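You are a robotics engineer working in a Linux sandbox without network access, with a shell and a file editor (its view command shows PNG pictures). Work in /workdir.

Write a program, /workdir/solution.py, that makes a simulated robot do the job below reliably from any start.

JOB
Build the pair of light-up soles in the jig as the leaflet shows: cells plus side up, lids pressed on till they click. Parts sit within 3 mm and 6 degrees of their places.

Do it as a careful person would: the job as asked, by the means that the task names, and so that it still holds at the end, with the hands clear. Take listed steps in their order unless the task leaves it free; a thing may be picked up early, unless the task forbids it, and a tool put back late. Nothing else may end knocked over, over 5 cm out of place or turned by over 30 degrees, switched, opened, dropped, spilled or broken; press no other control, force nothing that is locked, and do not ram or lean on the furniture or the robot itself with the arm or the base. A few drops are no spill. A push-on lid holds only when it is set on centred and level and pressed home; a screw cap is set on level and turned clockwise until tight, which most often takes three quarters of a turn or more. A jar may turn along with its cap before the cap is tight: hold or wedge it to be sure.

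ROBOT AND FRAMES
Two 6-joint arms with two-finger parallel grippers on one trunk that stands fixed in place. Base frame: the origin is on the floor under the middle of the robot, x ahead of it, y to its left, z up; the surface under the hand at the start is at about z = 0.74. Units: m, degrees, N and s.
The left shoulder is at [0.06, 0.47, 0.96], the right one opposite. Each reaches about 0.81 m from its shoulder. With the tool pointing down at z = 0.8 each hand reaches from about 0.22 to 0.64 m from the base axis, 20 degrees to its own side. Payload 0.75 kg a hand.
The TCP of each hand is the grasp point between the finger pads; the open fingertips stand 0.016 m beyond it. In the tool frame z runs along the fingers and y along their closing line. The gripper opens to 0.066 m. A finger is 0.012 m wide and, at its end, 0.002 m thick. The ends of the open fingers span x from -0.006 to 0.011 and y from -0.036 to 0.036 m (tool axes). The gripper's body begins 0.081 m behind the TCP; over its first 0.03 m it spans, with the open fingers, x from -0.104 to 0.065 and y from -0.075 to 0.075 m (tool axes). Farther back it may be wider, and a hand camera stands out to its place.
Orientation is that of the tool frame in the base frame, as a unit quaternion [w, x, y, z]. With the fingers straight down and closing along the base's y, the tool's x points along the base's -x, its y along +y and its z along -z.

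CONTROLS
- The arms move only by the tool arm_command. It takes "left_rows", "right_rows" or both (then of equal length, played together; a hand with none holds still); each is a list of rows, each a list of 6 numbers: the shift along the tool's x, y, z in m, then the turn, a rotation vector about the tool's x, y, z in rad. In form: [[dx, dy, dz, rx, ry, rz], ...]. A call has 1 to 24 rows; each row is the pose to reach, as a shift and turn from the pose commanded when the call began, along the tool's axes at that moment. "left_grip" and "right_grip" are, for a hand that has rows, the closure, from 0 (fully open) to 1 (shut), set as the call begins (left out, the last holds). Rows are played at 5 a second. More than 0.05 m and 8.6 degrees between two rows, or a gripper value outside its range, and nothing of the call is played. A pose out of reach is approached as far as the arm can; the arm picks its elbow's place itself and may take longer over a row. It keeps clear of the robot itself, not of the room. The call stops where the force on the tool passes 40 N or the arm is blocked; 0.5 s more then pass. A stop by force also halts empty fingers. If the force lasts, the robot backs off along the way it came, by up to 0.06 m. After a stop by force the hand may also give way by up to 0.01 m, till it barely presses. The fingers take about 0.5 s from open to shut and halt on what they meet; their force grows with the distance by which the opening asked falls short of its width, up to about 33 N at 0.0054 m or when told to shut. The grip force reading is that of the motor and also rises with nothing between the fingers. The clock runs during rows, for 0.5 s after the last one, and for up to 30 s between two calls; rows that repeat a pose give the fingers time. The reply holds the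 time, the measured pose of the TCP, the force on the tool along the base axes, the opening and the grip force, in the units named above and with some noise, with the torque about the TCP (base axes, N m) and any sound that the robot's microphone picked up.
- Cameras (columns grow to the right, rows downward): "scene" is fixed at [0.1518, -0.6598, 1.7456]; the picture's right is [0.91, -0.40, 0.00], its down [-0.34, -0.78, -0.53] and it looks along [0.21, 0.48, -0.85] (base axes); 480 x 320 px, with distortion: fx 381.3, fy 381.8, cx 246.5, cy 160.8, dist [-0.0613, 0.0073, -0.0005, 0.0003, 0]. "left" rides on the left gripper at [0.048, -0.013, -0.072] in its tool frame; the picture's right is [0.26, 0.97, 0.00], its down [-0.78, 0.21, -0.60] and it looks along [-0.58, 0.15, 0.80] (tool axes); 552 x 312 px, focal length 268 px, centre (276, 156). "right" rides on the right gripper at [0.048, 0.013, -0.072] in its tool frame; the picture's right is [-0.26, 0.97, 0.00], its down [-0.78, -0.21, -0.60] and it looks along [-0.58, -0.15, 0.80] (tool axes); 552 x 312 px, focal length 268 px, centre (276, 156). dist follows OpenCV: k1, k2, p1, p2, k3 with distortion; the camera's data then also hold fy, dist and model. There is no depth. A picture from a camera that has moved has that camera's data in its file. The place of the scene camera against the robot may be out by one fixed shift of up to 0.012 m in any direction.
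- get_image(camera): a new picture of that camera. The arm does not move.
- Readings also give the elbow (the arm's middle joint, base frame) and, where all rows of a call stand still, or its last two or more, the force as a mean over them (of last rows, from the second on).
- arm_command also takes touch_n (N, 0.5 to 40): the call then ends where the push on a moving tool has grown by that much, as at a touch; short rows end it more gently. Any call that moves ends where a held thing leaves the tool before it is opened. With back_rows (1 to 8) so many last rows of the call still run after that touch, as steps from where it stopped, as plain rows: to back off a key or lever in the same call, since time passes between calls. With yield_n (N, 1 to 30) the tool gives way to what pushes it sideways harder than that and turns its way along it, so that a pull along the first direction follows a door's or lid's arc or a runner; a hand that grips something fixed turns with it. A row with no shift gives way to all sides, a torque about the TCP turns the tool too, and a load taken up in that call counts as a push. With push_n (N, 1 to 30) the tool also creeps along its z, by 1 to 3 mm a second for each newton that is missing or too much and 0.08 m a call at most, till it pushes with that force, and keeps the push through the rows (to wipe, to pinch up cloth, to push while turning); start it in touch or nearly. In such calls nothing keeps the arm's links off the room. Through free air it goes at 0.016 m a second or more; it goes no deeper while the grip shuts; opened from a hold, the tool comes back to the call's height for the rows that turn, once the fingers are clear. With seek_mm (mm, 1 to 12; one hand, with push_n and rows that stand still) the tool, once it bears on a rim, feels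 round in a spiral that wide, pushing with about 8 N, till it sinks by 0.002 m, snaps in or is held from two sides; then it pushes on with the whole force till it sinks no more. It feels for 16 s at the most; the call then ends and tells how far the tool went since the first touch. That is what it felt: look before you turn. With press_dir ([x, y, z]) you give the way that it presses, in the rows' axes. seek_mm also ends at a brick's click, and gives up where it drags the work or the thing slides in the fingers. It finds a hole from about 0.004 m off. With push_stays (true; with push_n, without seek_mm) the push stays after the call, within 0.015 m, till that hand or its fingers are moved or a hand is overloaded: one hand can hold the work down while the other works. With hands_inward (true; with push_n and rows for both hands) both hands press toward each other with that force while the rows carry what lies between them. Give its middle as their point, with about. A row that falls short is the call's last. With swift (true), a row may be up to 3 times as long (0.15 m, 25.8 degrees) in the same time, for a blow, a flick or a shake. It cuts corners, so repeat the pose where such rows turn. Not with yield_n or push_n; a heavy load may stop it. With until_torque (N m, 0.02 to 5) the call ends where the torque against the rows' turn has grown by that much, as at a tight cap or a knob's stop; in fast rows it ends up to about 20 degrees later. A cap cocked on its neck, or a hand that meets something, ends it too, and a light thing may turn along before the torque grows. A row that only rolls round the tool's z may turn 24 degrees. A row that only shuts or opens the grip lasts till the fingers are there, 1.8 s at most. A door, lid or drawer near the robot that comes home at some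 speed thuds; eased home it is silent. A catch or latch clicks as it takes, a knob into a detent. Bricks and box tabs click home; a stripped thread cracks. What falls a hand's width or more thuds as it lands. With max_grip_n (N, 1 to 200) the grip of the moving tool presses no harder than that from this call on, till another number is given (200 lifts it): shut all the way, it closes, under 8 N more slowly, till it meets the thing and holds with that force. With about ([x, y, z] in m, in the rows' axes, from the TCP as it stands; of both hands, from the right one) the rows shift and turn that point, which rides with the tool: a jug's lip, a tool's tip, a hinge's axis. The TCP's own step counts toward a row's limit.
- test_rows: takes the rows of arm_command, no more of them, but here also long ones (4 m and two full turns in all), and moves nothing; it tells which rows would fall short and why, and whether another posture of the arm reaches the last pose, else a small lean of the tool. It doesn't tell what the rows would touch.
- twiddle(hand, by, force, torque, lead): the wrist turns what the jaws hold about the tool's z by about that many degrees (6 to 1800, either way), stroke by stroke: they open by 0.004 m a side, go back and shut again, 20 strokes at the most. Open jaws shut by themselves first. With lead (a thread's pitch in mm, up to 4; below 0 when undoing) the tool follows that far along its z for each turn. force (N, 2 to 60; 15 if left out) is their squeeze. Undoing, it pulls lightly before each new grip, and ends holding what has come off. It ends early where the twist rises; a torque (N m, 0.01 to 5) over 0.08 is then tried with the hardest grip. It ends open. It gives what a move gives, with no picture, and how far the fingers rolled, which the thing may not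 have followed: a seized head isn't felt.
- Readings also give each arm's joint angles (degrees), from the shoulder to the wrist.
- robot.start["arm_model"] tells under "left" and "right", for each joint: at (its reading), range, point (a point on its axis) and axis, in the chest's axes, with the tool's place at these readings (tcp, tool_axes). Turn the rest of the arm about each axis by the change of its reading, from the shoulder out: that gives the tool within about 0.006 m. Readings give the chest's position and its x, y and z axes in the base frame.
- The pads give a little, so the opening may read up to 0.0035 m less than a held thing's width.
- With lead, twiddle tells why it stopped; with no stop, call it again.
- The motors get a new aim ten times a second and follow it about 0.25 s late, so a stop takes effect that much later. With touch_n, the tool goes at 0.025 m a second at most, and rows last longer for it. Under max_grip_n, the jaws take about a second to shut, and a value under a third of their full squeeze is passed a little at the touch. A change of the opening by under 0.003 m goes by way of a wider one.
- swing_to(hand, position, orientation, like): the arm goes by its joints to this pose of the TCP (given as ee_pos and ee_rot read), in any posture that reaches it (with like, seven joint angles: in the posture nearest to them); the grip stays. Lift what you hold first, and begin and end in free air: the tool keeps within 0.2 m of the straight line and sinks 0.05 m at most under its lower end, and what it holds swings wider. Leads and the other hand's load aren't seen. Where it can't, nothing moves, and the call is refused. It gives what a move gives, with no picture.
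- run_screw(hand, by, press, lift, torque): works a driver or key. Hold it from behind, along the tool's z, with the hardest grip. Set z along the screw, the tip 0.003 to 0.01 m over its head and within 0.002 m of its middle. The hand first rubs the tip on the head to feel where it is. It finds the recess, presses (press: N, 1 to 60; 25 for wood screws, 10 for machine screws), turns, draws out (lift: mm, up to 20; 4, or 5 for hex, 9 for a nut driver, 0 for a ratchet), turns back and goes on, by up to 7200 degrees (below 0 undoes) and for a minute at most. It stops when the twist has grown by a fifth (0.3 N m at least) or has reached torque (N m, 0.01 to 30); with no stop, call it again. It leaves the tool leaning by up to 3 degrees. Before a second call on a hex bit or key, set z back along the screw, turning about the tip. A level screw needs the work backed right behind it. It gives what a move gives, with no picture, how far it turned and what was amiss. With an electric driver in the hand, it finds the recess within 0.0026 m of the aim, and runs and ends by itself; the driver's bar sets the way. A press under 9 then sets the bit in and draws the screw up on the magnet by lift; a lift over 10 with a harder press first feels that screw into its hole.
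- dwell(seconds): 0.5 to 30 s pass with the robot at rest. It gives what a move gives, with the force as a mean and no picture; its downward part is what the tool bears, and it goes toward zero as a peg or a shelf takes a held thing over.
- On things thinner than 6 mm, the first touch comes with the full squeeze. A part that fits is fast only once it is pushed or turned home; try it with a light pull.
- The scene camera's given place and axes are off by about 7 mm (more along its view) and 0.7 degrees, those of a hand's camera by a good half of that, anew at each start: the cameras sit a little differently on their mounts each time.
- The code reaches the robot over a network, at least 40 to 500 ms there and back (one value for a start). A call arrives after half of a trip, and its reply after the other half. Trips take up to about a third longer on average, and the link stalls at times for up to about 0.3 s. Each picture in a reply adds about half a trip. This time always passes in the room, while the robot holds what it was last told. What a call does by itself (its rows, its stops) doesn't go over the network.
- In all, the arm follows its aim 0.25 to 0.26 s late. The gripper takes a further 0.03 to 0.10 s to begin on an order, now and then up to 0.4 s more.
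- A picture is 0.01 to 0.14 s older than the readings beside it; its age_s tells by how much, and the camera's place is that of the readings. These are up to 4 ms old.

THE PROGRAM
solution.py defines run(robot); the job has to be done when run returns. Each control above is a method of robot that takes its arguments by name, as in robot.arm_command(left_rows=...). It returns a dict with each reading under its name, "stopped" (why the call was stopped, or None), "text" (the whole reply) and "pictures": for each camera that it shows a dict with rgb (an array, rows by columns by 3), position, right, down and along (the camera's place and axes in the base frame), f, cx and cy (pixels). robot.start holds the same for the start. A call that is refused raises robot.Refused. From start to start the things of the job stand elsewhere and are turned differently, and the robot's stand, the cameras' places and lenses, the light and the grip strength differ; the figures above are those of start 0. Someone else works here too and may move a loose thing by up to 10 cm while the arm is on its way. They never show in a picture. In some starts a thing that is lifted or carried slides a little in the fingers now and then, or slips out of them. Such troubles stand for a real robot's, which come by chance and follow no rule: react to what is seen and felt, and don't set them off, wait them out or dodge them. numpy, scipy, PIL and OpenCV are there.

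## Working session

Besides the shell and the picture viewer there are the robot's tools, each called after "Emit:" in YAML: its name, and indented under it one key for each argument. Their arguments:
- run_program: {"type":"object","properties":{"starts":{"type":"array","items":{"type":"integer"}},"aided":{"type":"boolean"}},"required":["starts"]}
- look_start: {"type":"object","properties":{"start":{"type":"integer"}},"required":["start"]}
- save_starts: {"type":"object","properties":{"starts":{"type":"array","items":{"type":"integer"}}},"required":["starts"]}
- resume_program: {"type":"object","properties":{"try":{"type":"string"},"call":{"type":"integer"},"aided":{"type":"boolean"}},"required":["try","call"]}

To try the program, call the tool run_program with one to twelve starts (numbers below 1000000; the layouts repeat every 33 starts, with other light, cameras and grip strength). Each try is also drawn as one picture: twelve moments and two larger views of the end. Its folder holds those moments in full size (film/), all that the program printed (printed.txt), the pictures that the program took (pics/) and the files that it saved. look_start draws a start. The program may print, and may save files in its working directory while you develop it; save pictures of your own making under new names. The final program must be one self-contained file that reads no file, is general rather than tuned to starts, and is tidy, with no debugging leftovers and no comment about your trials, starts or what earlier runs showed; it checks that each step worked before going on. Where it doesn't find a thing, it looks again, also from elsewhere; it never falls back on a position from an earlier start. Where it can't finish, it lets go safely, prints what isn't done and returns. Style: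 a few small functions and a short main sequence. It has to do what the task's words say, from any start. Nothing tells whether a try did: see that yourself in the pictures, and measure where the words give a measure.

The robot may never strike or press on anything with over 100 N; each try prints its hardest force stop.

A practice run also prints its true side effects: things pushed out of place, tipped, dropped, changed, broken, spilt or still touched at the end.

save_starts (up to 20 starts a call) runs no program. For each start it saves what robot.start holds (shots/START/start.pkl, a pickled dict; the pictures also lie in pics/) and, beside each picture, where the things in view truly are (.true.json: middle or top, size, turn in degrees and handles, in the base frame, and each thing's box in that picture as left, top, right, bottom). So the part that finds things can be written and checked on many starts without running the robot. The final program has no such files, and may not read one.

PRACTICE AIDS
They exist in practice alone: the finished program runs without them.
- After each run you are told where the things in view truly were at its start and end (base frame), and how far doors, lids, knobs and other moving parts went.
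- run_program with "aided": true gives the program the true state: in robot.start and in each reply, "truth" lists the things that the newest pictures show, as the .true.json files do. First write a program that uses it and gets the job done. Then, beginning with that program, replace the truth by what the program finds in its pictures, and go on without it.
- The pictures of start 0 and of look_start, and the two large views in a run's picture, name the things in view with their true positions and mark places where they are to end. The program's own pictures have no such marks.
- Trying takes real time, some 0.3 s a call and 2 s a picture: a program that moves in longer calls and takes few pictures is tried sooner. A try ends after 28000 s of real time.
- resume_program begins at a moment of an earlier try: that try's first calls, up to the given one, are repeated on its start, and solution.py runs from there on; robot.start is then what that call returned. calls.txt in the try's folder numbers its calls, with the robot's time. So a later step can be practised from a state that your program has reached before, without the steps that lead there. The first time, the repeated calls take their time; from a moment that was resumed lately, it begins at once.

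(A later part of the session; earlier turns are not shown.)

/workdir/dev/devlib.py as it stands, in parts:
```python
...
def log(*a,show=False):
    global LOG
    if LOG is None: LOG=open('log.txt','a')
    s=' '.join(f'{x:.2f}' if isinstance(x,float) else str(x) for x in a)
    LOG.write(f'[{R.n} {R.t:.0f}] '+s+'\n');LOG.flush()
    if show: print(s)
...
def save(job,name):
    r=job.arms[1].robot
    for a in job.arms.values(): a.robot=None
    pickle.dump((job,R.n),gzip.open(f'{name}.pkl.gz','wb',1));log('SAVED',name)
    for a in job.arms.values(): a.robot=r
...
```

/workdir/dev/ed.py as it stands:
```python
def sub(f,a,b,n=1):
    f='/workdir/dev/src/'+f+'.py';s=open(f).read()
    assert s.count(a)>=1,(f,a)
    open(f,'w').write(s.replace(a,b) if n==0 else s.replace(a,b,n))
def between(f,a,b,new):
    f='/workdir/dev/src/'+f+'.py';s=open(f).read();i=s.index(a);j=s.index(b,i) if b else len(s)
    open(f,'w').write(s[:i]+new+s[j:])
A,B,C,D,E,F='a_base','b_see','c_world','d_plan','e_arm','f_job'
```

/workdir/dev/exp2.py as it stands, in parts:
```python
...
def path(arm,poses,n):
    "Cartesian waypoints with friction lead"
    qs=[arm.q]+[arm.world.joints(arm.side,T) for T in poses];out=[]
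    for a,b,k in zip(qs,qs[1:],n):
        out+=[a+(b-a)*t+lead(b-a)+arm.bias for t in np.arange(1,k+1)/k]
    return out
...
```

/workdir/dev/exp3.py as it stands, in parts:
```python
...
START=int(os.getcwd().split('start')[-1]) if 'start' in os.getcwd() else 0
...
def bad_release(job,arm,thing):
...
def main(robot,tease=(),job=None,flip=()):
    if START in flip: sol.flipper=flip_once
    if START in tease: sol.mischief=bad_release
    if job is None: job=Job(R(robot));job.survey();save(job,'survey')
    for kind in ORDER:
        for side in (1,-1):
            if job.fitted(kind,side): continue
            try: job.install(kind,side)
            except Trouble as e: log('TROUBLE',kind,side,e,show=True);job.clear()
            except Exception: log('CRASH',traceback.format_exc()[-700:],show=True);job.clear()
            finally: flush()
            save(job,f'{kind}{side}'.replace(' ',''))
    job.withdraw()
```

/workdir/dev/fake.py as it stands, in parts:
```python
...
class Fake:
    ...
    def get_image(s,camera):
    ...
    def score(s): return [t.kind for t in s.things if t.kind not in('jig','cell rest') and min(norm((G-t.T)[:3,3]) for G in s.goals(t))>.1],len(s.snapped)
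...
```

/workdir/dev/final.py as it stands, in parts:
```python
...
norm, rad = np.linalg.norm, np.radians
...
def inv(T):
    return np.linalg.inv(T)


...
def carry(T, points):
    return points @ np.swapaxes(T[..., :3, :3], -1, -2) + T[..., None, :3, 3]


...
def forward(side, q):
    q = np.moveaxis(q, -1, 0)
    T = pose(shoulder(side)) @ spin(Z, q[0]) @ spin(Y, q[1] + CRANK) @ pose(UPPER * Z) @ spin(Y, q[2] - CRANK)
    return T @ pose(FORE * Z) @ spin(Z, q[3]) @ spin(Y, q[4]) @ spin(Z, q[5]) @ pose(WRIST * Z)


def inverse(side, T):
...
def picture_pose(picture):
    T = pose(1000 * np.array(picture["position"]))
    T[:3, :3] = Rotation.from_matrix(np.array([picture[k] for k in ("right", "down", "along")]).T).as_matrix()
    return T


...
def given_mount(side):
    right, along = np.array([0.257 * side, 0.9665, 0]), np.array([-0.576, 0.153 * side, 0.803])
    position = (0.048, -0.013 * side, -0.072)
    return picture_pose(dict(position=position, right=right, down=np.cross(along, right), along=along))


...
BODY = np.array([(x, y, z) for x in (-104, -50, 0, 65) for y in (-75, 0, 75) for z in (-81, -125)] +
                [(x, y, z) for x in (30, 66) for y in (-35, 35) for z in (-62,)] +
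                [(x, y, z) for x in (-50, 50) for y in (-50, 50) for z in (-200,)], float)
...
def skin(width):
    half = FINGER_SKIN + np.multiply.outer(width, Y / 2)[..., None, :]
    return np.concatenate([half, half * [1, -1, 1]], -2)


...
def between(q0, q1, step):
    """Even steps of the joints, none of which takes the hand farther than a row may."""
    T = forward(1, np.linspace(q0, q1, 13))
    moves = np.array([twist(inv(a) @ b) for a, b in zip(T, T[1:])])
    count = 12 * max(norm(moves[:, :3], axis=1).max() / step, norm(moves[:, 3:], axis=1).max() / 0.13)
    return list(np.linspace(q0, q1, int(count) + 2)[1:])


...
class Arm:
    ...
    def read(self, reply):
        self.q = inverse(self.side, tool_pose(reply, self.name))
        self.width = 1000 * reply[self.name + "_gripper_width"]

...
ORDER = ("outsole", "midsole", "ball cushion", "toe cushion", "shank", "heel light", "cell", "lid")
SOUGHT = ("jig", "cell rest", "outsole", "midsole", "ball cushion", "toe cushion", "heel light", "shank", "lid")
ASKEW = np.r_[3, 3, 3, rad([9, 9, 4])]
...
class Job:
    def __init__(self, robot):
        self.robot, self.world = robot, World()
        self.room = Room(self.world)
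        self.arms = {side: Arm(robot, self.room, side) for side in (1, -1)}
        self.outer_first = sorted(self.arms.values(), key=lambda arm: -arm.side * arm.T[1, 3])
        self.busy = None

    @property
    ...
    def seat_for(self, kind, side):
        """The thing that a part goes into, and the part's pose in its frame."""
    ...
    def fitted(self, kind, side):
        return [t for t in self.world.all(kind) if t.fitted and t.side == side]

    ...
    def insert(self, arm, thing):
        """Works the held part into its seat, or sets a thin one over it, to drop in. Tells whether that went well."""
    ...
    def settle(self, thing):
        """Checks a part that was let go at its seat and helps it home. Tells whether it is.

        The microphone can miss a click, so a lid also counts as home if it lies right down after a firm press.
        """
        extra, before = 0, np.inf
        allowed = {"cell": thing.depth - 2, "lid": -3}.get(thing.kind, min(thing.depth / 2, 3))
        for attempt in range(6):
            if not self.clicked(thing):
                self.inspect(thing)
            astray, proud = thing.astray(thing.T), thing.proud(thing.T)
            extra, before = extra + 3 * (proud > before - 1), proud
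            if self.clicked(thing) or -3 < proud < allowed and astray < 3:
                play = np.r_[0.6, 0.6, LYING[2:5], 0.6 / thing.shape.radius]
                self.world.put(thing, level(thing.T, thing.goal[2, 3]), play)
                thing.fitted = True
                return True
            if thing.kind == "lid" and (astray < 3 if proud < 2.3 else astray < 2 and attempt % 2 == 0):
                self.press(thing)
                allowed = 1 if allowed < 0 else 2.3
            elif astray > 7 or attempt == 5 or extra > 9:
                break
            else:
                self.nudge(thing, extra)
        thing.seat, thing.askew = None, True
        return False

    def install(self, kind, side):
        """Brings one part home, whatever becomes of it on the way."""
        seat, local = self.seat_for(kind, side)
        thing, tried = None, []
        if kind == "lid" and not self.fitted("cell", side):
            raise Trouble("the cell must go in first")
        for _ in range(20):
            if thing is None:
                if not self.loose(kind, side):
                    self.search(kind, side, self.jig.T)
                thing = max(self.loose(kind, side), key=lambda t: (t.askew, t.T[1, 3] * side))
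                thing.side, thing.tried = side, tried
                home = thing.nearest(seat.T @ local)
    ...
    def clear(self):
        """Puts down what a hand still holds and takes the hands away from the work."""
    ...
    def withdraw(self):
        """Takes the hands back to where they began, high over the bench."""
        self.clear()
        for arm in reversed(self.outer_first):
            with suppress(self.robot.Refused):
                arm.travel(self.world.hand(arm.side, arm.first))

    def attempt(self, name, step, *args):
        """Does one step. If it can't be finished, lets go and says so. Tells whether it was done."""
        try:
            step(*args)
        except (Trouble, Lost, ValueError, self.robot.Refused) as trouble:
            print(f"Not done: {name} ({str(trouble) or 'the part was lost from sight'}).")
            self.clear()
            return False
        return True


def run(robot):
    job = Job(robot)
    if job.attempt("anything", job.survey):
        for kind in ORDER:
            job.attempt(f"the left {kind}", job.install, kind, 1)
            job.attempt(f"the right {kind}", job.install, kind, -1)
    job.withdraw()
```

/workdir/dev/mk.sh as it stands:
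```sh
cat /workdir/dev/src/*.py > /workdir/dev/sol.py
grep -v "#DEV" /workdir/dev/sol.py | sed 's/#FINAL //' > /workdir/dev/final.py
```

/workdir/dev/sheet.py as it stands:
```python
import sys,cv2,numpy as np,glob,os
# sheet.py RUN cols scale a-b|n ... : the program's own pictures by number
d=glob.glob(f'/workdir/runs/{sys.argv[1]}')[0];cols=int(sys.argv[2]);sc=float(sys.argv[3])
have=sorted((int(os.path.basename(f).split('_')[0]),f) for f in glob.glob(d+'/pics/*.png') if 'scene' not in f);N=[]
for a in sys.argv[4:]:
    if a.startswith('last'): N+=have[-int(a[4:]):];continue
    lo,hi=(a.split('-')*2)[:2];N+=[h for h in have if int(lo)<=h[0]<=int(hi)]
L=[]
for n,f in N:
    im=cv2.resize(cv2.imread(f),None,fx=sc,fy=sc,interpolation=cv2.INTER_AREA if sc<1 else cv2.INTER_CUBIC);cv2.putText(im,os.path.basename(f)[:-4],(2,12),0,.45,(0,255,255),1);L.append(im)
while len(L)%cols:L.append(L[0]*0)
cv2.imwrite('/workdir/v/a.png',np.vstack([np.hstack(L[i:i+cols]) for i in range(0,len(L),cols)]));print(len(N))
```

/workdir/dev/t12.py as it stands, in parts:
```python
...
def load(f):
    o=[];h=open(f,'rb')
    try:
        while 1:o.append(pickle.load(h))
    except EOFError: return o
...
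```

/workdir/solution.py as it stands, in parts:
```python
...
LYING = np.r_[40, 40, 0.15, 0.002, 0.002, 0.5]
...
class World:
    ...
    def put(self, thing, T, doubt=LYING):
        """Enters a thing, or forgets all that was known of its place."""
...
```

View /workdir/v/a.png

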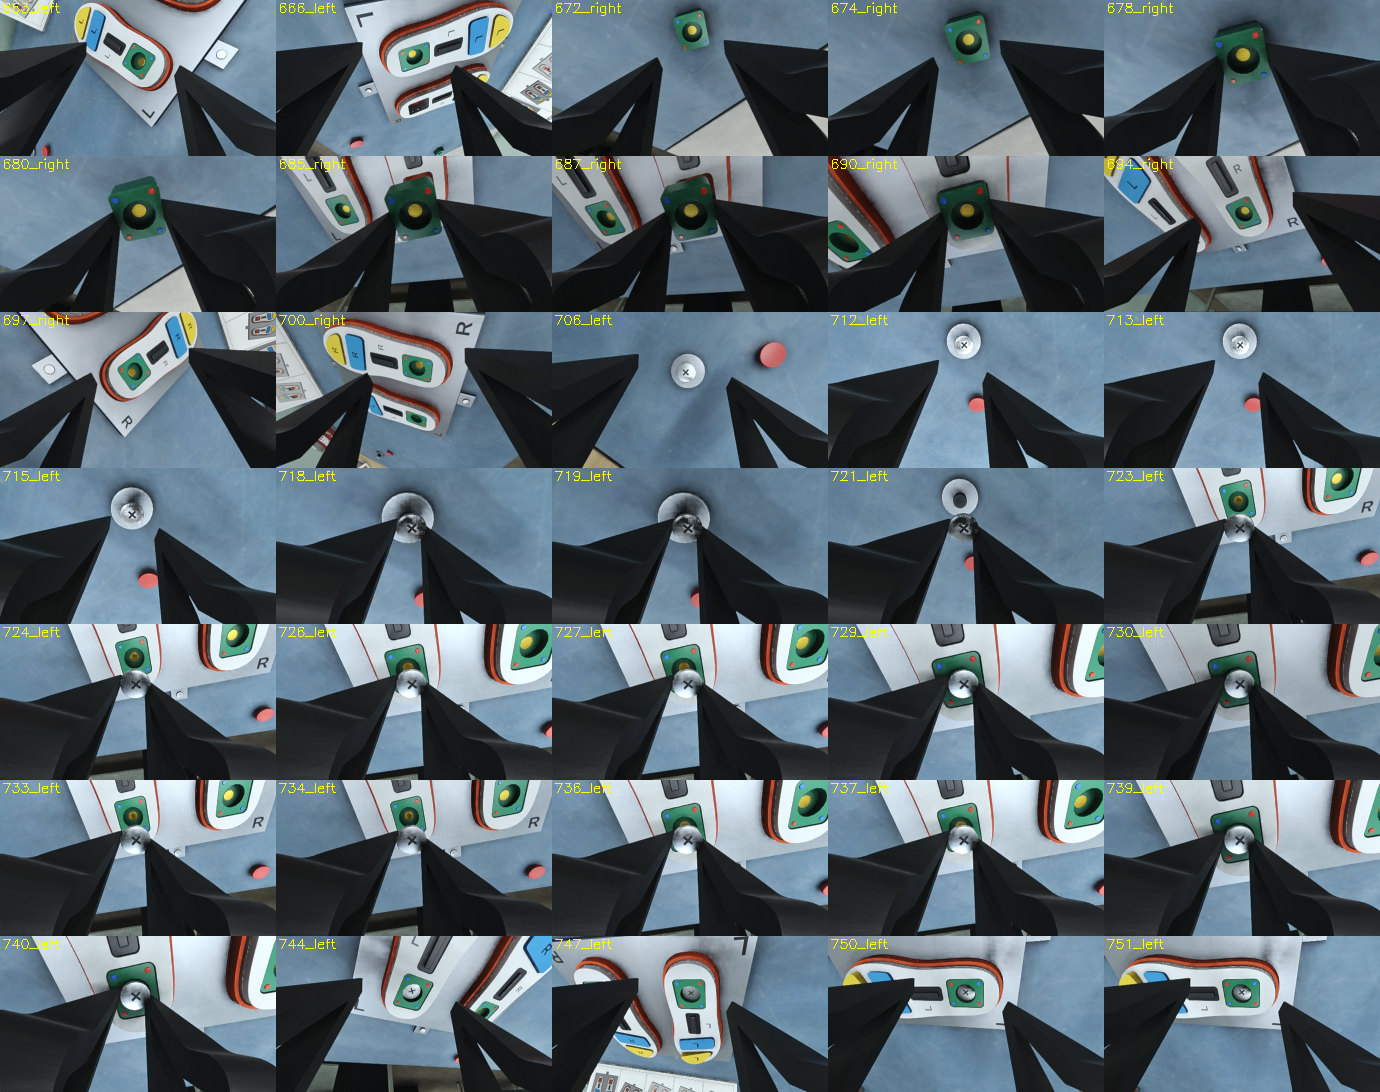

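```bash
cd /workdir; python3 dev/sheet.py 027_start131 2 1.25 666 694 700 729 739 744; sed -n '640,748p' runs/027_start131/calls.txt | awk '{printf "%s:%s:%s ",$1,$2,substr($4,1,3)}'
```

```text
6
640:994.5:arm 641:995.6:arm 642:995.7:get 643:999.3:arm 644:1002.0:arm 645:1002.0:get 646:1006.6:arm 647:1008.0:arm 648:1011.2:arm 649:1012.8:arm 650:1012.9:get 651:1016.7:arm 652:1019.7:arm 653:1022.9:arm 654:1023.9:arm 655:1024.0:tes 656:1024.0:get 657:1024.2:get 658:1026.8:arm 659:1026.9:get 660:1029.3:arm 661:1030.5:arm 662:1030.6:get 663:1030.7:get 664:1032.7:arm 665:1032.8:get 666:1036.7:arm 667:1036.8:get 668:1036.9:get 669:1039.6:arm 670:1039.7:get 671:1039.8:get 672:1042.4:arm 673:1042.4:get 674:1042.6:get 675:1044.7:arm 676:1045.8:arm 677:1045.9:get 678:1046.0:get 679:1048.8:arm 680:1048.8:get 681:1049.0:get 682:1051.3:arm 683:1051.3:get 684:1051.5:get 685:1053.0:arm 686:1054.8:arm 687:1057.2:arm 688:1057.2:get 689:1060.8:arm 690:1063.4:arm 691:1063.4:get 692:1067.2:arm 693:1067.3:get 694:1067.4:get 695:1070.7:arm 696:1070.8:get 697:1074.5:arm 698:1075.7:arm 699:1079.1:arm 700:1080.7:arm 701:1080.7:get 702:1083.7:arm 703:1083.7:tes 704:1083.8:get 705:1086.7:arm 706:1086.7:get 707:1089.1:arm 708:1090.3:arm 709:1090.4:get 710:1092.4:arm 711:1092.5:get 712:1096.6:arm 713:1096.7:get 714:1099.4:arm 715:1099.5:get 716:1101.7:arm 717:1101.8:get 718:1103.8:arm 719:1105.0:arm 720:1105.0:get 721:1107.7:arm 722:1107.8:get 723:1110.3:arm 724:1110.4:get 725:1112.4:arm 726:1113.5:arm 727:1113.6:get 728:1116.3:arm 729:1116.4:get 730:1118.9:arm 731:1118.9:get 732:1120.3:arm 733:1122.2:arm 734:1123.7:arm 735:1123.7:get 736:1127.1:arm 737:1128.9:arm 738:1129.0:get 739:1132.7:arm 740:1134.3:arm 741:1134.4:get 742:1138.1:arm 743:1138.1:get 744:1142.3:arm 745:1145.3:arm 746:1146.6:arm 747:1150.0:arm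 748:1151.8:arm 
```

View /workdir/v/a.png

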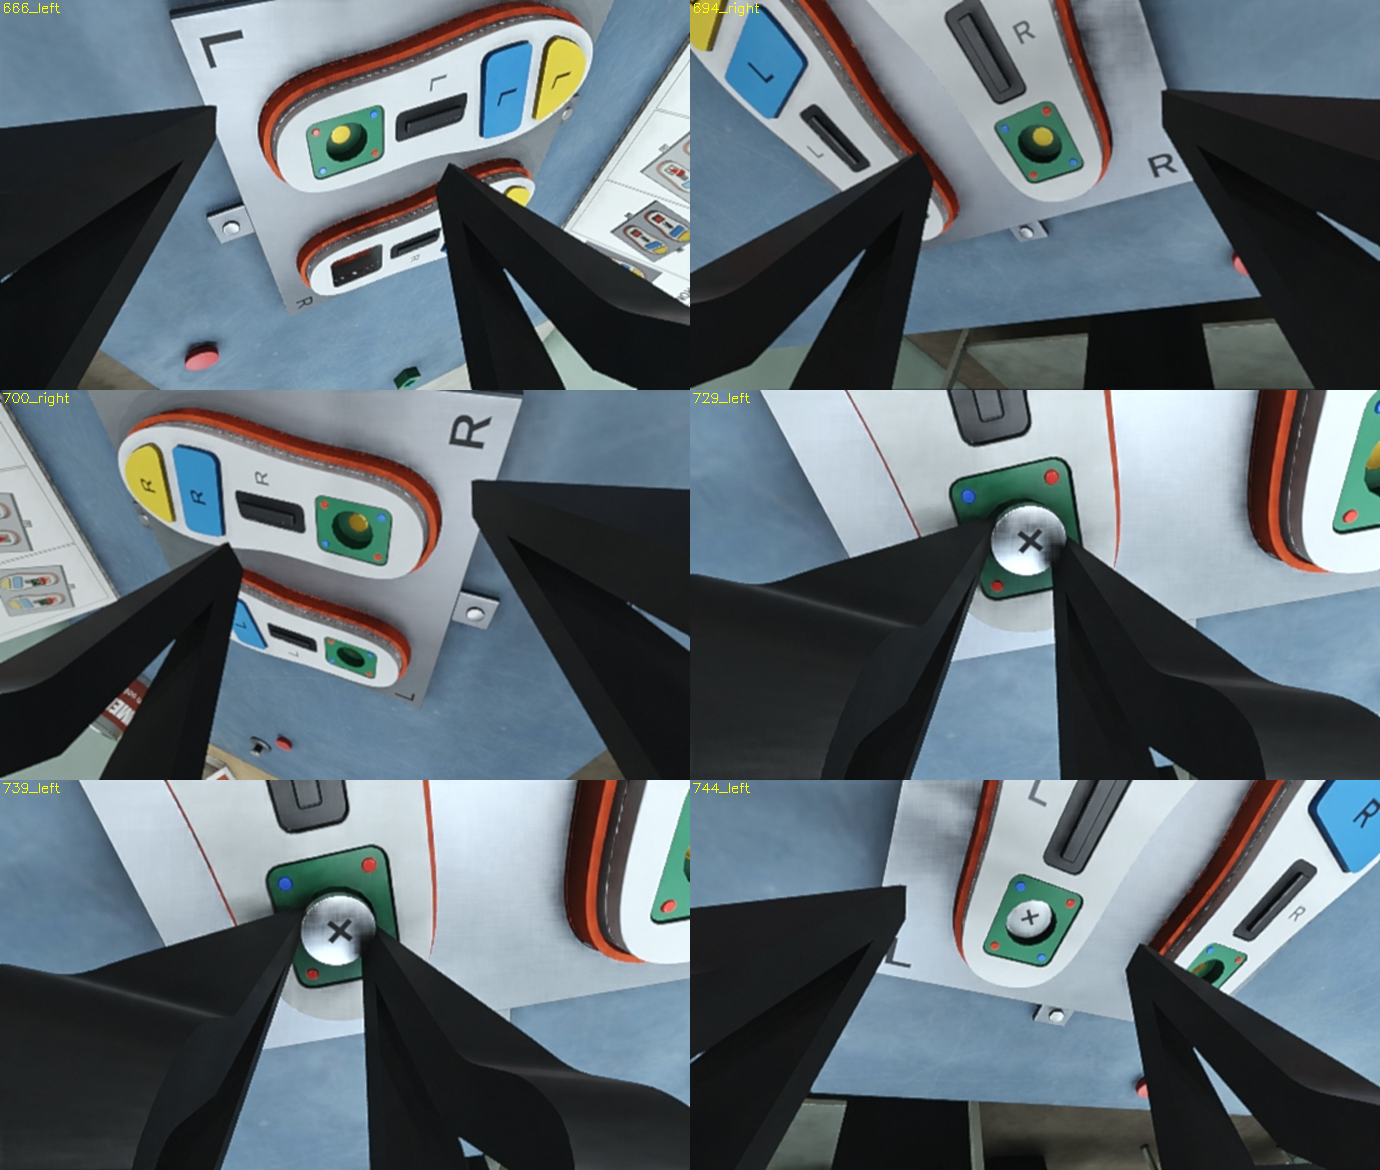

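```bash
cd /workdir; cat > /tmp/p.py <<'E'
import sys,glob,json,os
sys.path.insert(0,'/workdir/dev')
from final import *
np.set_printoptions(suppress=True,precision=0,linewidth=160)
d='/workdir/runs/027_start131';P=np.array([553,27,773.])
prev={}
for n,f in sorted((int(os.path.basename(f).split('_')[0]),f) for f in glob.glob(d+'/pics/*.json') if 'scene' not in f):
    if not 658<=n<=760: continue
    s=1 if 'left' in f else -1
    T=picture_pose(json.load(open(f)))@inv(given_mount(s));q=inverse(s,T)
    pts=np.vstack([BODY,skin(66)]);w=carry(T,pts);k=norm(w-P,axis=1).argmin()
    line=''
    if s in prev:
        H=forward(s,np.linspace(prev[s],q,40));W=carry(H,pts);D=norm(W-P,axis=-1);i,j=np.unravel_index(D.argmin(),D.shape);line=f'path {D.min():.0f} {pts[j]} lowest {W[...,2].min():.0f}'
    prev[s]=q
    print(n,s,T[:3,3],'lean %.0f'%np.degrees(np.arccos(-T[2,2])),np.degrees(q),'near %.0f'%norm(w[k]-P),pts[k],line)
E
python3 /tmp/p.py
```

```text
660 1 [446.  54. 834.] lean 10 [-45.  45.  64.  -6.  62. 128.] near 107 [ 8. 33. 16.] 
663 1 [384.  19. 835.] lean 50 [-66.  35.  99.  80.  34. 130.] near 153 [ -2. -33.  16.] path 104 [ 8. 33. 16.] lowest 799
666 1 [397.  61. 831.] lean 24 [-56.  33.  90.  24.  40.  39.] near 133 [ 8. 36. 15.] path 133 [ 8. 36. 15.] lowest 796
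672 -1 [ 505. -485.  833.] lean 2 [ -3.  28.  95.   3.  57. 121.] near 449 [ 65. -75. -81.] 
674 -1 [ 503. -487.  795.] lean 2 [ -3.  32.  96.   2.  52. 121.] near 440 [ 65. -75. -81.] path 440 [ 65. -75. -81.] lowest 779
678 -1 [ 504. -487.  768.] lean 2 [ -3.  36.  97.   3.  48. 121.] near 434 [ 65. -75. -81.] path 434 [ 65. -75. -81.] lowest 751
680 -1 [ 505. -485.  826.] lean 2 [ -3.  29.  95.   3.  56. 121.] near 447 [ 65. -75. -81.] path 434 [ 65. -75. -81.] lowest 751
685 -1 [424. -80. 853.] lean 8 [  47.   37.   75.    1.   60. -132.] near 155 [  8. -36.  15.] path 150 [  8. -36.  15.] lowest 809
687 -1 [423. -77. 822.] lean 9 [  47.   40.   77.    2.   55. -133.] near 143 [  8. -36.  15.] path 143 [  8. -36.  15.] lowest 802
690 -1 [424. -77. 787.] lean 2 [  47.   48.   67.    2.   64. -133.] near 119 [ 65. -75. -81.] path 119 [ 65. -75. -81.] lowest 770
694 -1 [ 450. -107.  844.] lean 14 [  40.   36.   79.   11.   55. -131.] near 146 [  8. -36.  15.] path 119 [ 65. -75. -81.] lowest 770
697 -1 [385. -75. 838.] lean 48 [  63.   29.  109.  -82.   33. -123.] near 185 [ 8. 33. 16.] path 146 [  8. -36.  15.] lowest 803
700 -1 [ 399. -118.  839.] lean 24 [ 51.  25. 102. -23.  34. -36.] near 189 [ -2. -36.  15.] path 180 [  8. -36.  15.] lowest 804
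706 1 [584. 402. 812.] lean 23 [ -2.  35.  91. -23.  38. -99.] near 333 [ 65.  75. -81.] path 119 [-2. 36. 15.] lowest 785
712 1 [584. 400. 830.] lean 5 [ -9.  41.  72.   5.  64. 145.] near 290 [-104.   75.  -81.] path 274 [-104.   75.  -81.] lowest 787
713 1 [584. 400. 830.] lean 5 [ -9.  41.  72.   5.  64. 145.] near 290 [-104.   75.  -81.] path 290 [-104.   75.  -81.] lowest 812
715 1 [587. 399. 794.] lean 6 [ -9.  45.  73.   5.  59. 145.] near 275 [-104.   75.  -81.] path 275 [-104.   75.  -81.] lowest 777
718 1 [587. 398. 767.] lean 6 [ -9.  47.  73.   5.  55. 144.] near 266 [-104.   75.  -81.] path 266 [-104.   75.  -81.] lowest 750
719 1 [587. 398. 767.] lean 6 [ -9.  47.  73.   5.  55. 144.] near 266 [-104.   75.  -81.] path 266 [-104.   75.  -81.] lowest 750
721 1 [585. 395. 821.] lean 5 [-10.  42.  72.   4.  62. 145.] near 283 [-104.   75.  -81.] path 266 [-104.   75.  -81.] lowest 750
723 1 [418.  30. 838.] lean 6 [-53.  49.  56.   5.  72. 152.] near 127 [  8. -33.  16.] path 91 [ 8. 36. 15.] lowest 804
724 1 [418.  30. 838.] lean 6 [-53.  49.  56.   5.  72. 152.] near 127 [  8. -33.  16.] path 127 [  8. -33.  16.] lowest 821
726 1 [420.  28. 807.] lean 6 [-52.  51.  58.   5.  67. 152.] near 115 [  8. -36.  15.] path 115 [  8. -36.  15.] lowest 790
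727 1 [420.  28. 807.] lean 6 [-52.  51.  58.   5.  67. 152.] near 115 [  8. -36.  15.] path 115 [  8. -36.  15.] lowest 790
729 1 [420.  29. 782.] lean 6 [-52.  53.  59.   5.  63. 152.] near 102 [ 66. -35. -62.] path 102 [ 66. -35. -62.] lowest 765
730 1 [421.  29. 782.] lean 6 [-52.  53.  59.   5.  63. 152.] near 102 [ 66. -35. -62.] path 102 [ 66. -35. -62.] lowest 765
733 1 [420.  28. 839.] lean 6 [-52.  49.  56.   5.  71. 152.] near 124 [  8. -33.  16.] path 102 [ 66. -35. -62.] lowest 765
734 1 [420.  28. 839.] lean 6 [-52.  49.  56.   5.  71. 152.] near 124 [  8. -33.  16.] path 124 [  8. -33.  16.] lowest 822
736 1 [422.  28. 805.] lean 6 [-52.  52.  57.   5.  67. 152.] near 113 [  8. -36.  15.] path 113 [  8. -36.  15.] lowest 788
737 1 [422.  28. 805.] lean 6 [-52.  51.  57.   5.  67. 152.] near 113 [  8. -36.  15.] path 113 [  8. -36.  15.] lowest 787
739 1 [420.  30. 782.] lean 6 [-52.  53.  59.   5.  64. 152.] near 103 [ 66. -35. -62.] path 103 [ 66. -35. -62.] lowest 765
740 1 [420.  30. 782.] lean 6 [-52.  53.  59.   5.  64. 152.] near 103 [ 66. -35. -62.] path 103 [ 66. -35. -62.] lowest 765
744 1 [438.  49. 819.] lean 10 [-46.  46.  65.  -6.  60. 127.] near 108 [ 8. 33. 16.] path 103 [ 66. -35. -62.] lowest 765
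747 1 [400.  36. 819.] lean 11 [-53.  41.  75.   3.  53. -33.] near 144 [-2. 33. 16.] path 98 [ 8. 36. 15.] lowest 797
750 1 [417.  15. 824.] lean 12 [ -55.   49.   60.   10.   64. -129.] near 111 [ -2. -36.  15.] path 111 [ -2. -36.  15.] lowest 799
751 1 [417.  15. 824.] lean 12 [ -55.   49.   60.   10.   64. -129.] near 111 [ -2. -36.  15.] path 111 [ -2. -36.  15.] lowest 801
753 1 [430.  39. 818.] lean 22 [ -45.   41.   78.  -18.   44. -133.] near 92 [  8. -36.  15.] path 92 [  8. -36.  15.] lowest 796
758 -1 [ 625. -446.  826.] lean 26 [ -3.  39.  81.  23.  41. 102.] near 423 [ 65. -75. -81.] path 189 [ -2. -36.  15.] lowest 797
```

```bash
cd /workdir; cat > dev/peek.py <<'E'
def run(robot):
    print(robot.start["text"][:700])
    for cam in ("scene", "left"):
        r = robot.get_image(camera=cam)
        for t in r.get("truth", []):
            if t["name"].startswith("left"):
                print(cam, {k: t[k] for k in ("name", "centre", "yaw", "tilt") if k in t})
E
cp dev/peek.py solution.py
```

```text
(no output)
```

Emit:
resume_program:
  try: "027_start131"
  call: 675
  aided: true

```text
start 131: the program ran to its end; ended at 1045 s after 2 calls; force stops 0; side effects: cell left is still touched; picture: runs/028_start131/film.png
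truly, at the start (base frame, m): left outsole middle [0.562, 0.158, 0.747], turned -91.0 degrees; left midsole middle [0.434, -0.35, 0.749], turned -87.0 degrees; left ball cushion middle [0.33, 0.138, 0.744], turned 52.0 degrees; left toe cushion middle [0.37, -0.462, 0.744], turned 47.0 degrees; shank middle [0.381, 0.239, 0.744], turned 48.0 degrees; heel light middle [0.682, 0.38, 0.748], turned -125.0 degrees; coin cell middle [0.593, 0.405, 0.758], turned -95.0 degrees; right outsole middle [0.561, -0.203, 0.747], turned -75.0 degrees; right midsole middle [0.394, 0.329, 0.749], turned -99.0 degrees; right ball cushion middle [0.345, -0.232, 0.744], turned -50.0 degrees; right toe cushion middle [0.515, 0.461, 0.744], turned -127.0 degrees; shank middle [0.284, -0.085, 0.744], turned -45.0 degrees; heel light middle [0.506, -0.485, 0.748], turned 146.0 degrees; coin cell middle [0.629, -0.449, 0.758], turned -65.0 degrees; cell lid middle [0.536, 0.337, 0.745], turned -12.0 degrees; cell lid middle [0.294, -0.155, 0.745], turned -29.0 degrees
truly, at the end (base frame, m): left outsole middle [0.485, 0.027, 0.755], turned -90.0 degrees; left midsole middle [0.485, 0.027, 0.761], turned -90.0 degrees; left ball cushion middle [0.516, 0.027, 0.768], turned -90.0 degrees; left toe cushion middle [0.553, 0.027, 0.768], turned -89.0 degrees; shank middle [0.475, 0.021, 0.775], turned -91.0 degrees; heel light middle [0.427, 0.026, 0.76], turned 89.0 degrees; coin cell middle [0.43, 0.022, 0.833], turned -144.0 degrees; right outsole middle [0.485, -0.078, 0.755], turned -90.0 degrees; right midsole middle [0.485, -0.078, 0.761], turned -90.0 degrees; right ball cushion middle [0.515, -0.078, 0.768], turned -89.0 degrees; right toe cushion middle [0.553, -0.077,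 0.768], turned -90.0 degrees; heel light middle [0.426, -0.078, 0.76], turned 90.0 degrees; coin cell middle [0.629, -0.449, 0.758], turned -65.0 degrees; cell lid middle [0.536, 0.337, 0.745], turned -12.0 degrees; cell lid middle [0.294, -0.155, 0.745], turned -29.0 degrees; cell rest middle [0.629, -0.449, 0.748], turned -65.0 degrees
time: 1044.5
left_ee_pos: [0.4223, 0.0279, 0.8338]
left_ee_rot: [-0.002, 0.974, -0.22, 0.053]
left_wrist_force: [-0.7, 0.9, -7.9]
left_wrist_torque: [-0.2, -0.3, -0.04]
left_gripper_width: 0.0173
left_grasp_force: 14.9
left_joint angles: [52.1, 49.1, 0.0, 56.2, -4.3, 70.1, -152.1]
left_elbow: [0.221, 0.262, 1.11]
right_ee_pos: [0.3184, -0.4637, 0.9353]
right_ee_rot: [0.006, 0.014, 1.0, 0.02]
right_wrist_force: [2.3, -0.6, -0.9]
right_wrist_torque: [-0.05, 0.0, 0.0]
right_gripper_width: 0.0656
right_grasp_force: 0.0
right_joint angles: [-0.4, -13.8, 0.0, 129.6, 2.6, 63.6, 0.0]
right_elbow: [0.0472, -0.4716, 1.2669]
left joints allow a turn about the tool's z of: [20.0, -320.0]
chest position:
scene {'name': 'left outsole', 'centre': [0.485, 0.027, 0.755], 'yaw': -90.0, 'tilt': 0}
scene {'name': 'left midsole', 'centre': [0.485, 0.027, 0.761], 'yaw': -90.0, 'tilt': 0}
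scene {'name': 'left ball cushion', 'centre': [0.516, 0.027, 0.768], 'yaw': -90.0, 'tilt': 0}
scene {'name': 'left toe cushion', 'centre': [0.553, 0.027, 0.768], 'yaw': -89.0, 'tilt': 0}
left {'name': 'left outsole', 'centre': [0.485, 0.027, 0.755], 'yaw': -90.0, 'tilt': 0}
left {'name': 'left midsole', 'centre': [0.485, 0.027, 0.761], 'yaw': -90.0, 'tilt': 0}
left {'name': 'left ball cushion', 'centre': [0.516, 0.027, 0.768], 'yaw': -90.0, 'tilt': 0}
left {'name': 'left toe cushion', 'centre': [0.553, 0.027, 0.768], 'yaw': -89.0, 'tilt': 0}
```

```bash
cd /workdir; ls runs/028_start131/pics | tail -8; python3 - <<'E'
import cv2,numpy as np,glob
a=sorted(glob.glob('/workdir/runs/028_start131/pics/*left.png'))[-1]
L=[cv2.imread(f) for f in [a]+[f'/workdir/runs/027_start131/pics/{n}_left.png' for n in (724,733,734)]]
L=[cv2.resize(i,None,fx=1.25,fy=1.25) for i in L]
cv2.imwrite('/workdir/v/a.png',np.vstack([np.hstack(L[:2]),np.hstack(L[2:])]))
E
sed -n '670,678p' runs/027_start131/calls.txt; tail -12 runs/028_start131/calls.txt
```

```text
733_scene.json
733_scene.png
734_left.json
734_left.png
670 1039.7 s get_image
671 1039.8 s get_image
672 1042.4 s arm_command
673 1042.4 s get_image
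674 1042.6 s get_image
675 1044.7 s arm_command
676 1045.8 s arm_command
677 1045.9 s get_image
678 1046.0 s get_image
666 1036.6 s arm_command
667 1036.6 s get_image
668 1036.8 s get_image
669 1039.5 s arm_command
670 1039.5 s get_image
671 1039.7 s get_image
672 1042.2 s arm_command
673 1042.3 s get_image
674 1042.4 s get_image
675 1044.5 s arm_command
676 1044.6 s get_image
677 1044.8 s get_image
```

View /workdir/v/a.png

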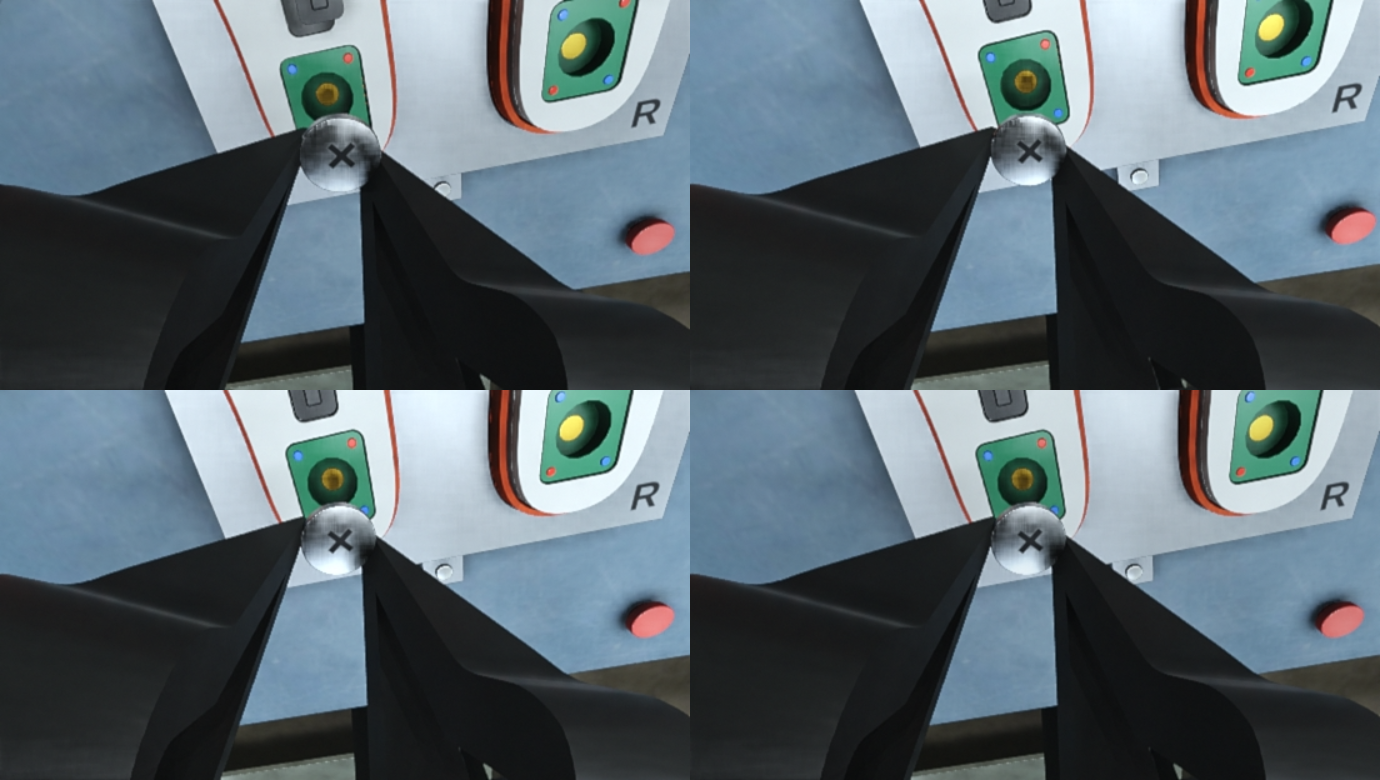

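```bash
cd /workdir; cp -r dev/src dev/src_027; cp dev/final.py dev/final_027.py; cat > /tmp/e.py <<'E'
import sys; sys.path.insert(0,'/workdir/dev')
from ed import *
sub(F,'''SOUGHT = (''','''# These lie in shallow pockets, which a jolt may take them out of.
SHALLOW = ("ball cushion", "toe cushion", "shank")
SOUGHT = (''')
sub(F,'''        """Brings one part home, whatever becomes of it on the way."""
        seat, local = self.seat_for(kind, side)
        thing, tried = None, []
''','''        """Brings one part home, whatever becomes of it on the way. One that is in already is checked anew."""
        seat, local = self.seat_for(kind, side)
        thing, tried = next(iter(self.fitted(kind, side)), None), []
''')
sub(F,'''        extra, before = 0, np.inf
''','''        extra, before, thing.fitted = 0, np.inf, False
''')
sub(F,'''        self.busy = None
''','''        self.busy, self.undone = None, {}
''')
between(F,'    def attempt(self',None,'''    def attempt(self, name, step, *args):
        """Does one step. If it can't be finished, lets go and notes why."""
        self.undone.pop(name, None)
        try:
            step(*args)
        except (Trouble, Lost, ValueError, self.robot.Refused) as trouble:
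            self.undone[name] = str(trouble) or "the part was lost from sight"
            self.clear()


def run(robot):
    job = Job(robot)
    job.attempt("the whole job", job.survey)
    if not job.undone:
        for kind in ORDER + SHALLOW:
            job.attempt(f"the left {kind}", job.install, kind, 1)
            job.attempt(f"the right {kind}", job.install, kind, -1)
    job.withdraw()
    for name, reason in job.undone.items():
        print(f"Not done: {name} ({reason}).")
''')
E
python3 /tmp/e.py; sh dev/mk.sh; python3 - <<'E'
s=open('/workdir/dev/exp3.py').read()
s=s.replace("""    for kind in ORDER:
        for side in (1,-1):
            if job.fitted(kind,side): continue
""","""    for i,kind in enumerate(ORDER+SHALLOW):
        for side in (1,-1):
            if i<8 and job.fitted(kind,side): continue
            if i>=8: log('RECHECK',kind,side)
""").replace("            save(job,f'{kind}","            if i<8: save(job,f'{kind}")
open('/workdir/dev/exp3.py','w').write(s)
E
tail -14 dev/exp3.py; cat dev/sm.py; cat dev/devlib.py | cut -c1-220
```

```text
def main(robot,tease=(),job=None,flip=()):
    if START in flip: sol.flipper=flip_once
    if START in tease: sol.mischief=bad_release
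    if job is None: job=Job(R(robot));job.survey();save(job,'survey')
    for i,kind in enumerate(ORDER+SHALLOW):
        for side in (1,-1):
            if i<8 and job.fitted(kind,side): continue
            if i>=8: log('RECHECK',kind,side)
            try: job.install(kind,side)
            except Trouble as e: log('TROUBLE',kind,side,e,show=True);job.clear()
            except Exception: log('CRASH',traceback.format_exc()[-700:],show=True);job.clear()
            finally: flush()
            if i<8: save(job,f'{kind}{side}'.replace(' ',''))
    job.withdraw()
import sys,glob,re
for d in sorted(glob.glob(f'/workdir/runs/{sys.argv[1]}_start*'),key=lambda d:int(d.split('start')[-1])):
    out=[];cur=[];snaps=0
    for l in open(d+'/log.txt'):
        m=re.match(r'\[(\d+) \d+\] (\w+)(.*)',l)
        if not m: continue
        k=m[2]
        if k=='SURVEY': sv=m[3].strip()+'@'+m[1]
        if k=='REPLY' and 'every row' in l: pass
        elif k=='REPLY' and 'snap' in l: snaps+=1
        elif k=='REPLY': cur.append('slip' if 'left the tool' in l else 'short' if 'short' in l else 'STOP' if 'force' in l or 'block' in l else 'heard' if 'heard' in l else 'R?')
        elif k in('LOST','BARRED','RESYNC','NUDGE','TROUBLE','CRASH','TURN'): cur.append(k[0]+k[1:3].lower())
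        elif k=='TRIAL' and ' no ' in l: cur.append('no')
        elif k=='SAVED':
            if cur: out.append(f'{m[3].strip()}@{m[1]}:'+','.join(f'{c}{cur.count(c)}' if cur.count(c)>1 else c for c in dict.fromkeys(cur)))
            cur=[]
    print(d.split('_')[-1],sv,'snaps',snaps,' '.join(out))
"""Development wrapper: logging, overlays, checkpoints."""
import sys,pickle,time,os,gzip
sys.path.insert(0,'/workdir/dev')
import sol
from sol import *
np.set_printoptions(precision=1,suppress=True,linewidth=200)
cv2.setNumThreads(1)
LOG=None
def log(*a,show=False):
    global LOG
    if LOG is None: LOG=open('log.txt','a')
    s=' '.join(f'{x:.2f}' if isinstance(x,float) else str(x) for x in a)
    LOG.write(f'[{R.n} {R.t:.0f}] '+s+'\n');LOG.flush()
    if show: print(s)
class R:
    n=0;t=0;truth={};pic=0;last=None
    def __init__(s,robot): s.r=robot;s.start=robot.start;s.Refused=robot.Refused;s.note(robot.start)
    def note(s,o):
        R.t=o.get('time',R.t) or R.t
        if o.get('truth'): R.truth=o['truth']
    def __getattr__(s,k):
        def f(**a):
            o=getattr(s.r,k)(**a);R.n+=1;s.note(o)
            if k=='get_image' and 'heard' in o['text']: log('REPLY pic',o['text'][-60:])
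            if k!='get_image':
                odd=[l for l in o['text'].split('\n') if l and not l.startswith(('time','left_','right_','chest')) and 'joints allow' not in l and 'every row is' not in l and not l.startswith('stop')]
                if o['stopped'] or odd: log('REPLY',o['stopped'],odd)
            return o
        return f
def draw(v,shape,M,im,col):
    P=carry(M,shape.points[shape.group!=1][::2]);P=P[P[:,2]>20]
    for p in v.pixels(P)*2+0.5:
        if abs(p).max()<3000: cv2.circle(im,tuple((p*16).astype(int)),11,col,-1,cv2.LINE_AA,4)
def flush():
    if R.last is None: return
    v,w,n,load,hold=R.last;R.last=None
    if getattr(v,'notes',''): log('pic',n,v.notes)
    im=cv2.resize(np.uint8(v.rgb.clip(0,255))[...,::-1],None,fx=2,fy=2,interpolation=cv2.INTER_CUBIC)
    for t in w.things:
        if t is not v.arm.load: draw(v,t.shape,inv(v.camera)@t.T,im,(0,255,0) if t in getattr(v,'seen',[]) else (255,0,255))
    if v.arm.load: draw(v,v.arm.load.shape,inv(v.arm.mount)@v.arm.hold,im,(0,255,255))
    im=im[::-1,::-1].copy();cv2.putText(im,str(n),(5,25),0,.9,(0,255,255),2)
    os.makedirs('ov',exist_ok=True);cv2.imwrite(f'ov/{n}.jpg',im,[1,88])
def wrap(cls,name,after=None,before=None):
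    f=getattr(cls,name)
    def g(s,*a,**k):
        if before: before(s,*a,**k)
        o=f(s,*a,**k)
        if after: after(o,s,*a,**k)
        return o
    setattr(cls,name,g)
def _begin(o,w,v,arm,q): R.last=(v,w,v.n,arm.load,arm.hold)
_pic=Arm.picture
def picture(s):
    flush();p,q=_pic(s);p['n']=R.n;return p,q
Arm.picture=picture
wrap(View,'__init__',lambda o,v,p,*a:setattr(v,'n',p.get('n',0)))
wrap(World,'begin',_begin,lambda *a:flush())
wrap(Arm,'play',before=lambda *a,**k:flush())
def _obs(o,w,v,t,*a,**k):
    if o: v.seen=getattr(v,'seen',[])+[t]
wrap(World,'observe',_obs)
def deg(d): return np.r_[d[:3],np.degrees(d[3:])]
def werr(A,B): return np.r_[A[:3,3]-B[:3,3],np.degrees(twist(A@inv(B))[3:])]
wrap(Arm,'glide',lambda o,a,T,*x,**k:log('glide',T[:3,3],'err',werr(a.T,T)))
wrap(Arm,'travel',lambda o,a,T,*x,**k:log('travel',a.name,T[:3,3],'err',werr(a.T,T)))
def truth_of(t):
    c=[o for o in R.truth if {'lid':'cell lid','cell':'coin cell'}.get(t.kind,t.kind) in o['name'] and (t.kind not in HANDED or o['name'].startswith('left' if t.side>0 else 'right'))]
    if not c: return None
    at=t.goal if t.seat else t.T
    o=min(c,key=lambda o:norm(np.array(o['centre'][:2])*1000-at[:2,3]));return '<%d %d z%d-%d yaw%d tilt%d>'%(round(o['centre'][0]*1000),round(o['centre'][1]*1000),*np.round(np.array(o['foot_top_z'])*1000-740),o['yaw'],o
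def save(job,name):
    r=job.arms[1].robot
    for a in job.arms.values(): a.robot=None
    pickle.dump((job,R.n),gzip.open(f'{name}.pkl.gz','wb',1));log('SAVED',name)
    for a in job.arms.values(): a.robot=r
def restore(path,robot=None):
    job,R.n=pickle.load(gzip.open(path,'rb'))
    for a in job.arms.values(): a.robot=robot
    return job
sol.log=log
sol.deg=deg;sol.truth_of=truth_of;sol.werr=werr
def note(*a): pickle.dump((R.n,)+a,open('notes.pkl','ab'))
sol.note=note
def pic_of(d,n):
    import glob,json
    calls=[int(l.split()[0]) for l in open(d+'/calls.txt') if 'get_image' in l]
    files=sorted((f for f in glob.glob(d+'/pics/*.png') if int(os.path.basename(f).split('_')[0])>0),key=lambda f:int(os.path.basename(f).split('_')[0]))
    f=files[calls.index(n)];p=json.load(open(f[:-3]+'json'));p['rgb']=cv2.imread(f)[...,::-1];p['n']=n
    side=1 if 'left' in f else -1
    return side,p,inverse(side,picture_pose(p)@inv(given_mount(side)))
```

```bash
cd /workdir; python3 - <<'E'
s=open('/workdir/dev/devlib.py').read()
s=s.replace("    for a in job.arms.values(): a.robot=None\n","    for a in [job,*job.arms.values()]: a.robot=None\n").replace("    for a in job.arms.values(): a.robot=r\n","    for a in [job,*job.arms.values()]: a.robot=r\n").replace("    for a in job.arms.values(): a.robot=robot\n","    for a in [job,*job.arms.values()]: a.robot=robot\n")
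open('/workdir/dev/devlib.py','w').write(s)
s=open('/workdir/dev/exp3.py').read()
s=s.replace("def main(robot,tease=(),job=None,flip=()):\n","""def leave_out(picks):
    settle=Job.settle
    sol.mischief=lambda job,arm,t:(t.kind,t.side) in picks and bad_release(job,arm,t)
    def skip(job,t):
        if (t.kind,t.side) in picks:
            picks.remove((t.kind,t.side));job.world.put(t,t.goal,np.r_[0.6,0.6,LYING[2:5],0.02]);t.fitted=True;return True
        return settle(job,t)
    Job.settle=skip
def main(robot,tease=(),job=None,flip=(),hop={}):
    if START in hop: leave_out(list(hop[START]))
""").replace("    job.withdraw()","    log('SAVED','recheck');job.withdraw()")
open('/workdir/dev/exp3.py','w').write(s)
open('/workdir/solution.py','w').write('''import sys
sys.path.insert(0,'/workdir/dev')
from exp3 import *
B,T,S='ball cushion','toe cushion','shank'
def run(robot): main(robot,hop={68:[(T,1),(S,-1)],73:[(T,-1),(B,1)],79:[(B,-1),(S,1)],90:[(T,1),(T,-1)]})
''')
E
cat > /tmp/f2.py <<'E'
import sys;sys.path.insert(0,'/workdir/dev')
from fake import *
import exp3
f=Fake(20,0,3);exp3.main(f,hop={0:[('toe cushion',1)]});print('left:',f.score(),f.t)
E
rm -rf /tmp/fk; mkdir -p /tmp/fk && cd /tmp/fk && python3 /tmp/f2.py 2>&1 | tail; grep -A40 RECHECK log.txt | grep "RECHECK\|inspect\|NUDGE\|LOST" | cut -c1-200
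```

```text
TROUBLE shank -1 no shank is to be found
TROUBLE shank -1 no shank is to be found
left: ([], 2) 1320.3000000001268
[735 1071] RECHECK ball cushion 1
[744 1085] inspect ball cushion [8.7 3.8 8.2 1.6 2.2 8.5 8.5 8.4 8.5 8.5 8.5 8.2 8.5] [-0.  -0.2 -0.8 -2.3  0.8 -0. ] proud 0.27 <465 128 z24-33 yaw-89 tilt0>
[744 1085] RECHECK ball cushion -1
[751 1093] inspect ball cushion [8.9 8.4 8.2 2.7 2.4 8.4 8.4 8.4 8.4 8.5 8.5 8.4 8.4] [-0.2 -0.1 -0.6 -2.4  0.1 -0.3] proud 0.15 <465 23 z24-33 yaw-89 tilt0>
[751 1093] RECHECK toe cushion 1
[761 1111] inspect toe cushion [9.4 4.5 9.  2.7 2.1 9.  9.  9.  4.7 4.5 4.8 9.  9. ] [ 0.  -0.1  0.  -0.2 -0.3 -0.1] proud 0.15 <503 127 z24-33 yaw-89 tilt0>
[761 1111] RECHECK toe cushion -1
[769 1121] inspect toe cushion [9.5 3.6 9.1 2.4 3.4 5.5 5.4 9.1 4.6 4.4 9.1 9.1 9.1] [ 0.  -0.2 -0.  -0.  -0.  -0. ] proud -0.03 <503 23 z24-33 yaw-89 tilt0>
[769 1121] RECHECK shank 1
[777 1135] inspect shank [ 9.8  9.2  9.4 -0.4  1.   9.4  9.4  9.3  9.3  8.2  9.3  9.3  9.2] [-0.1  0.   0.1  0.2 -0.6 -0.1] proud 0.27 <422 127 z24-30 yaw-89 tilt0>
[777 1135] RECHECK shank -1
```

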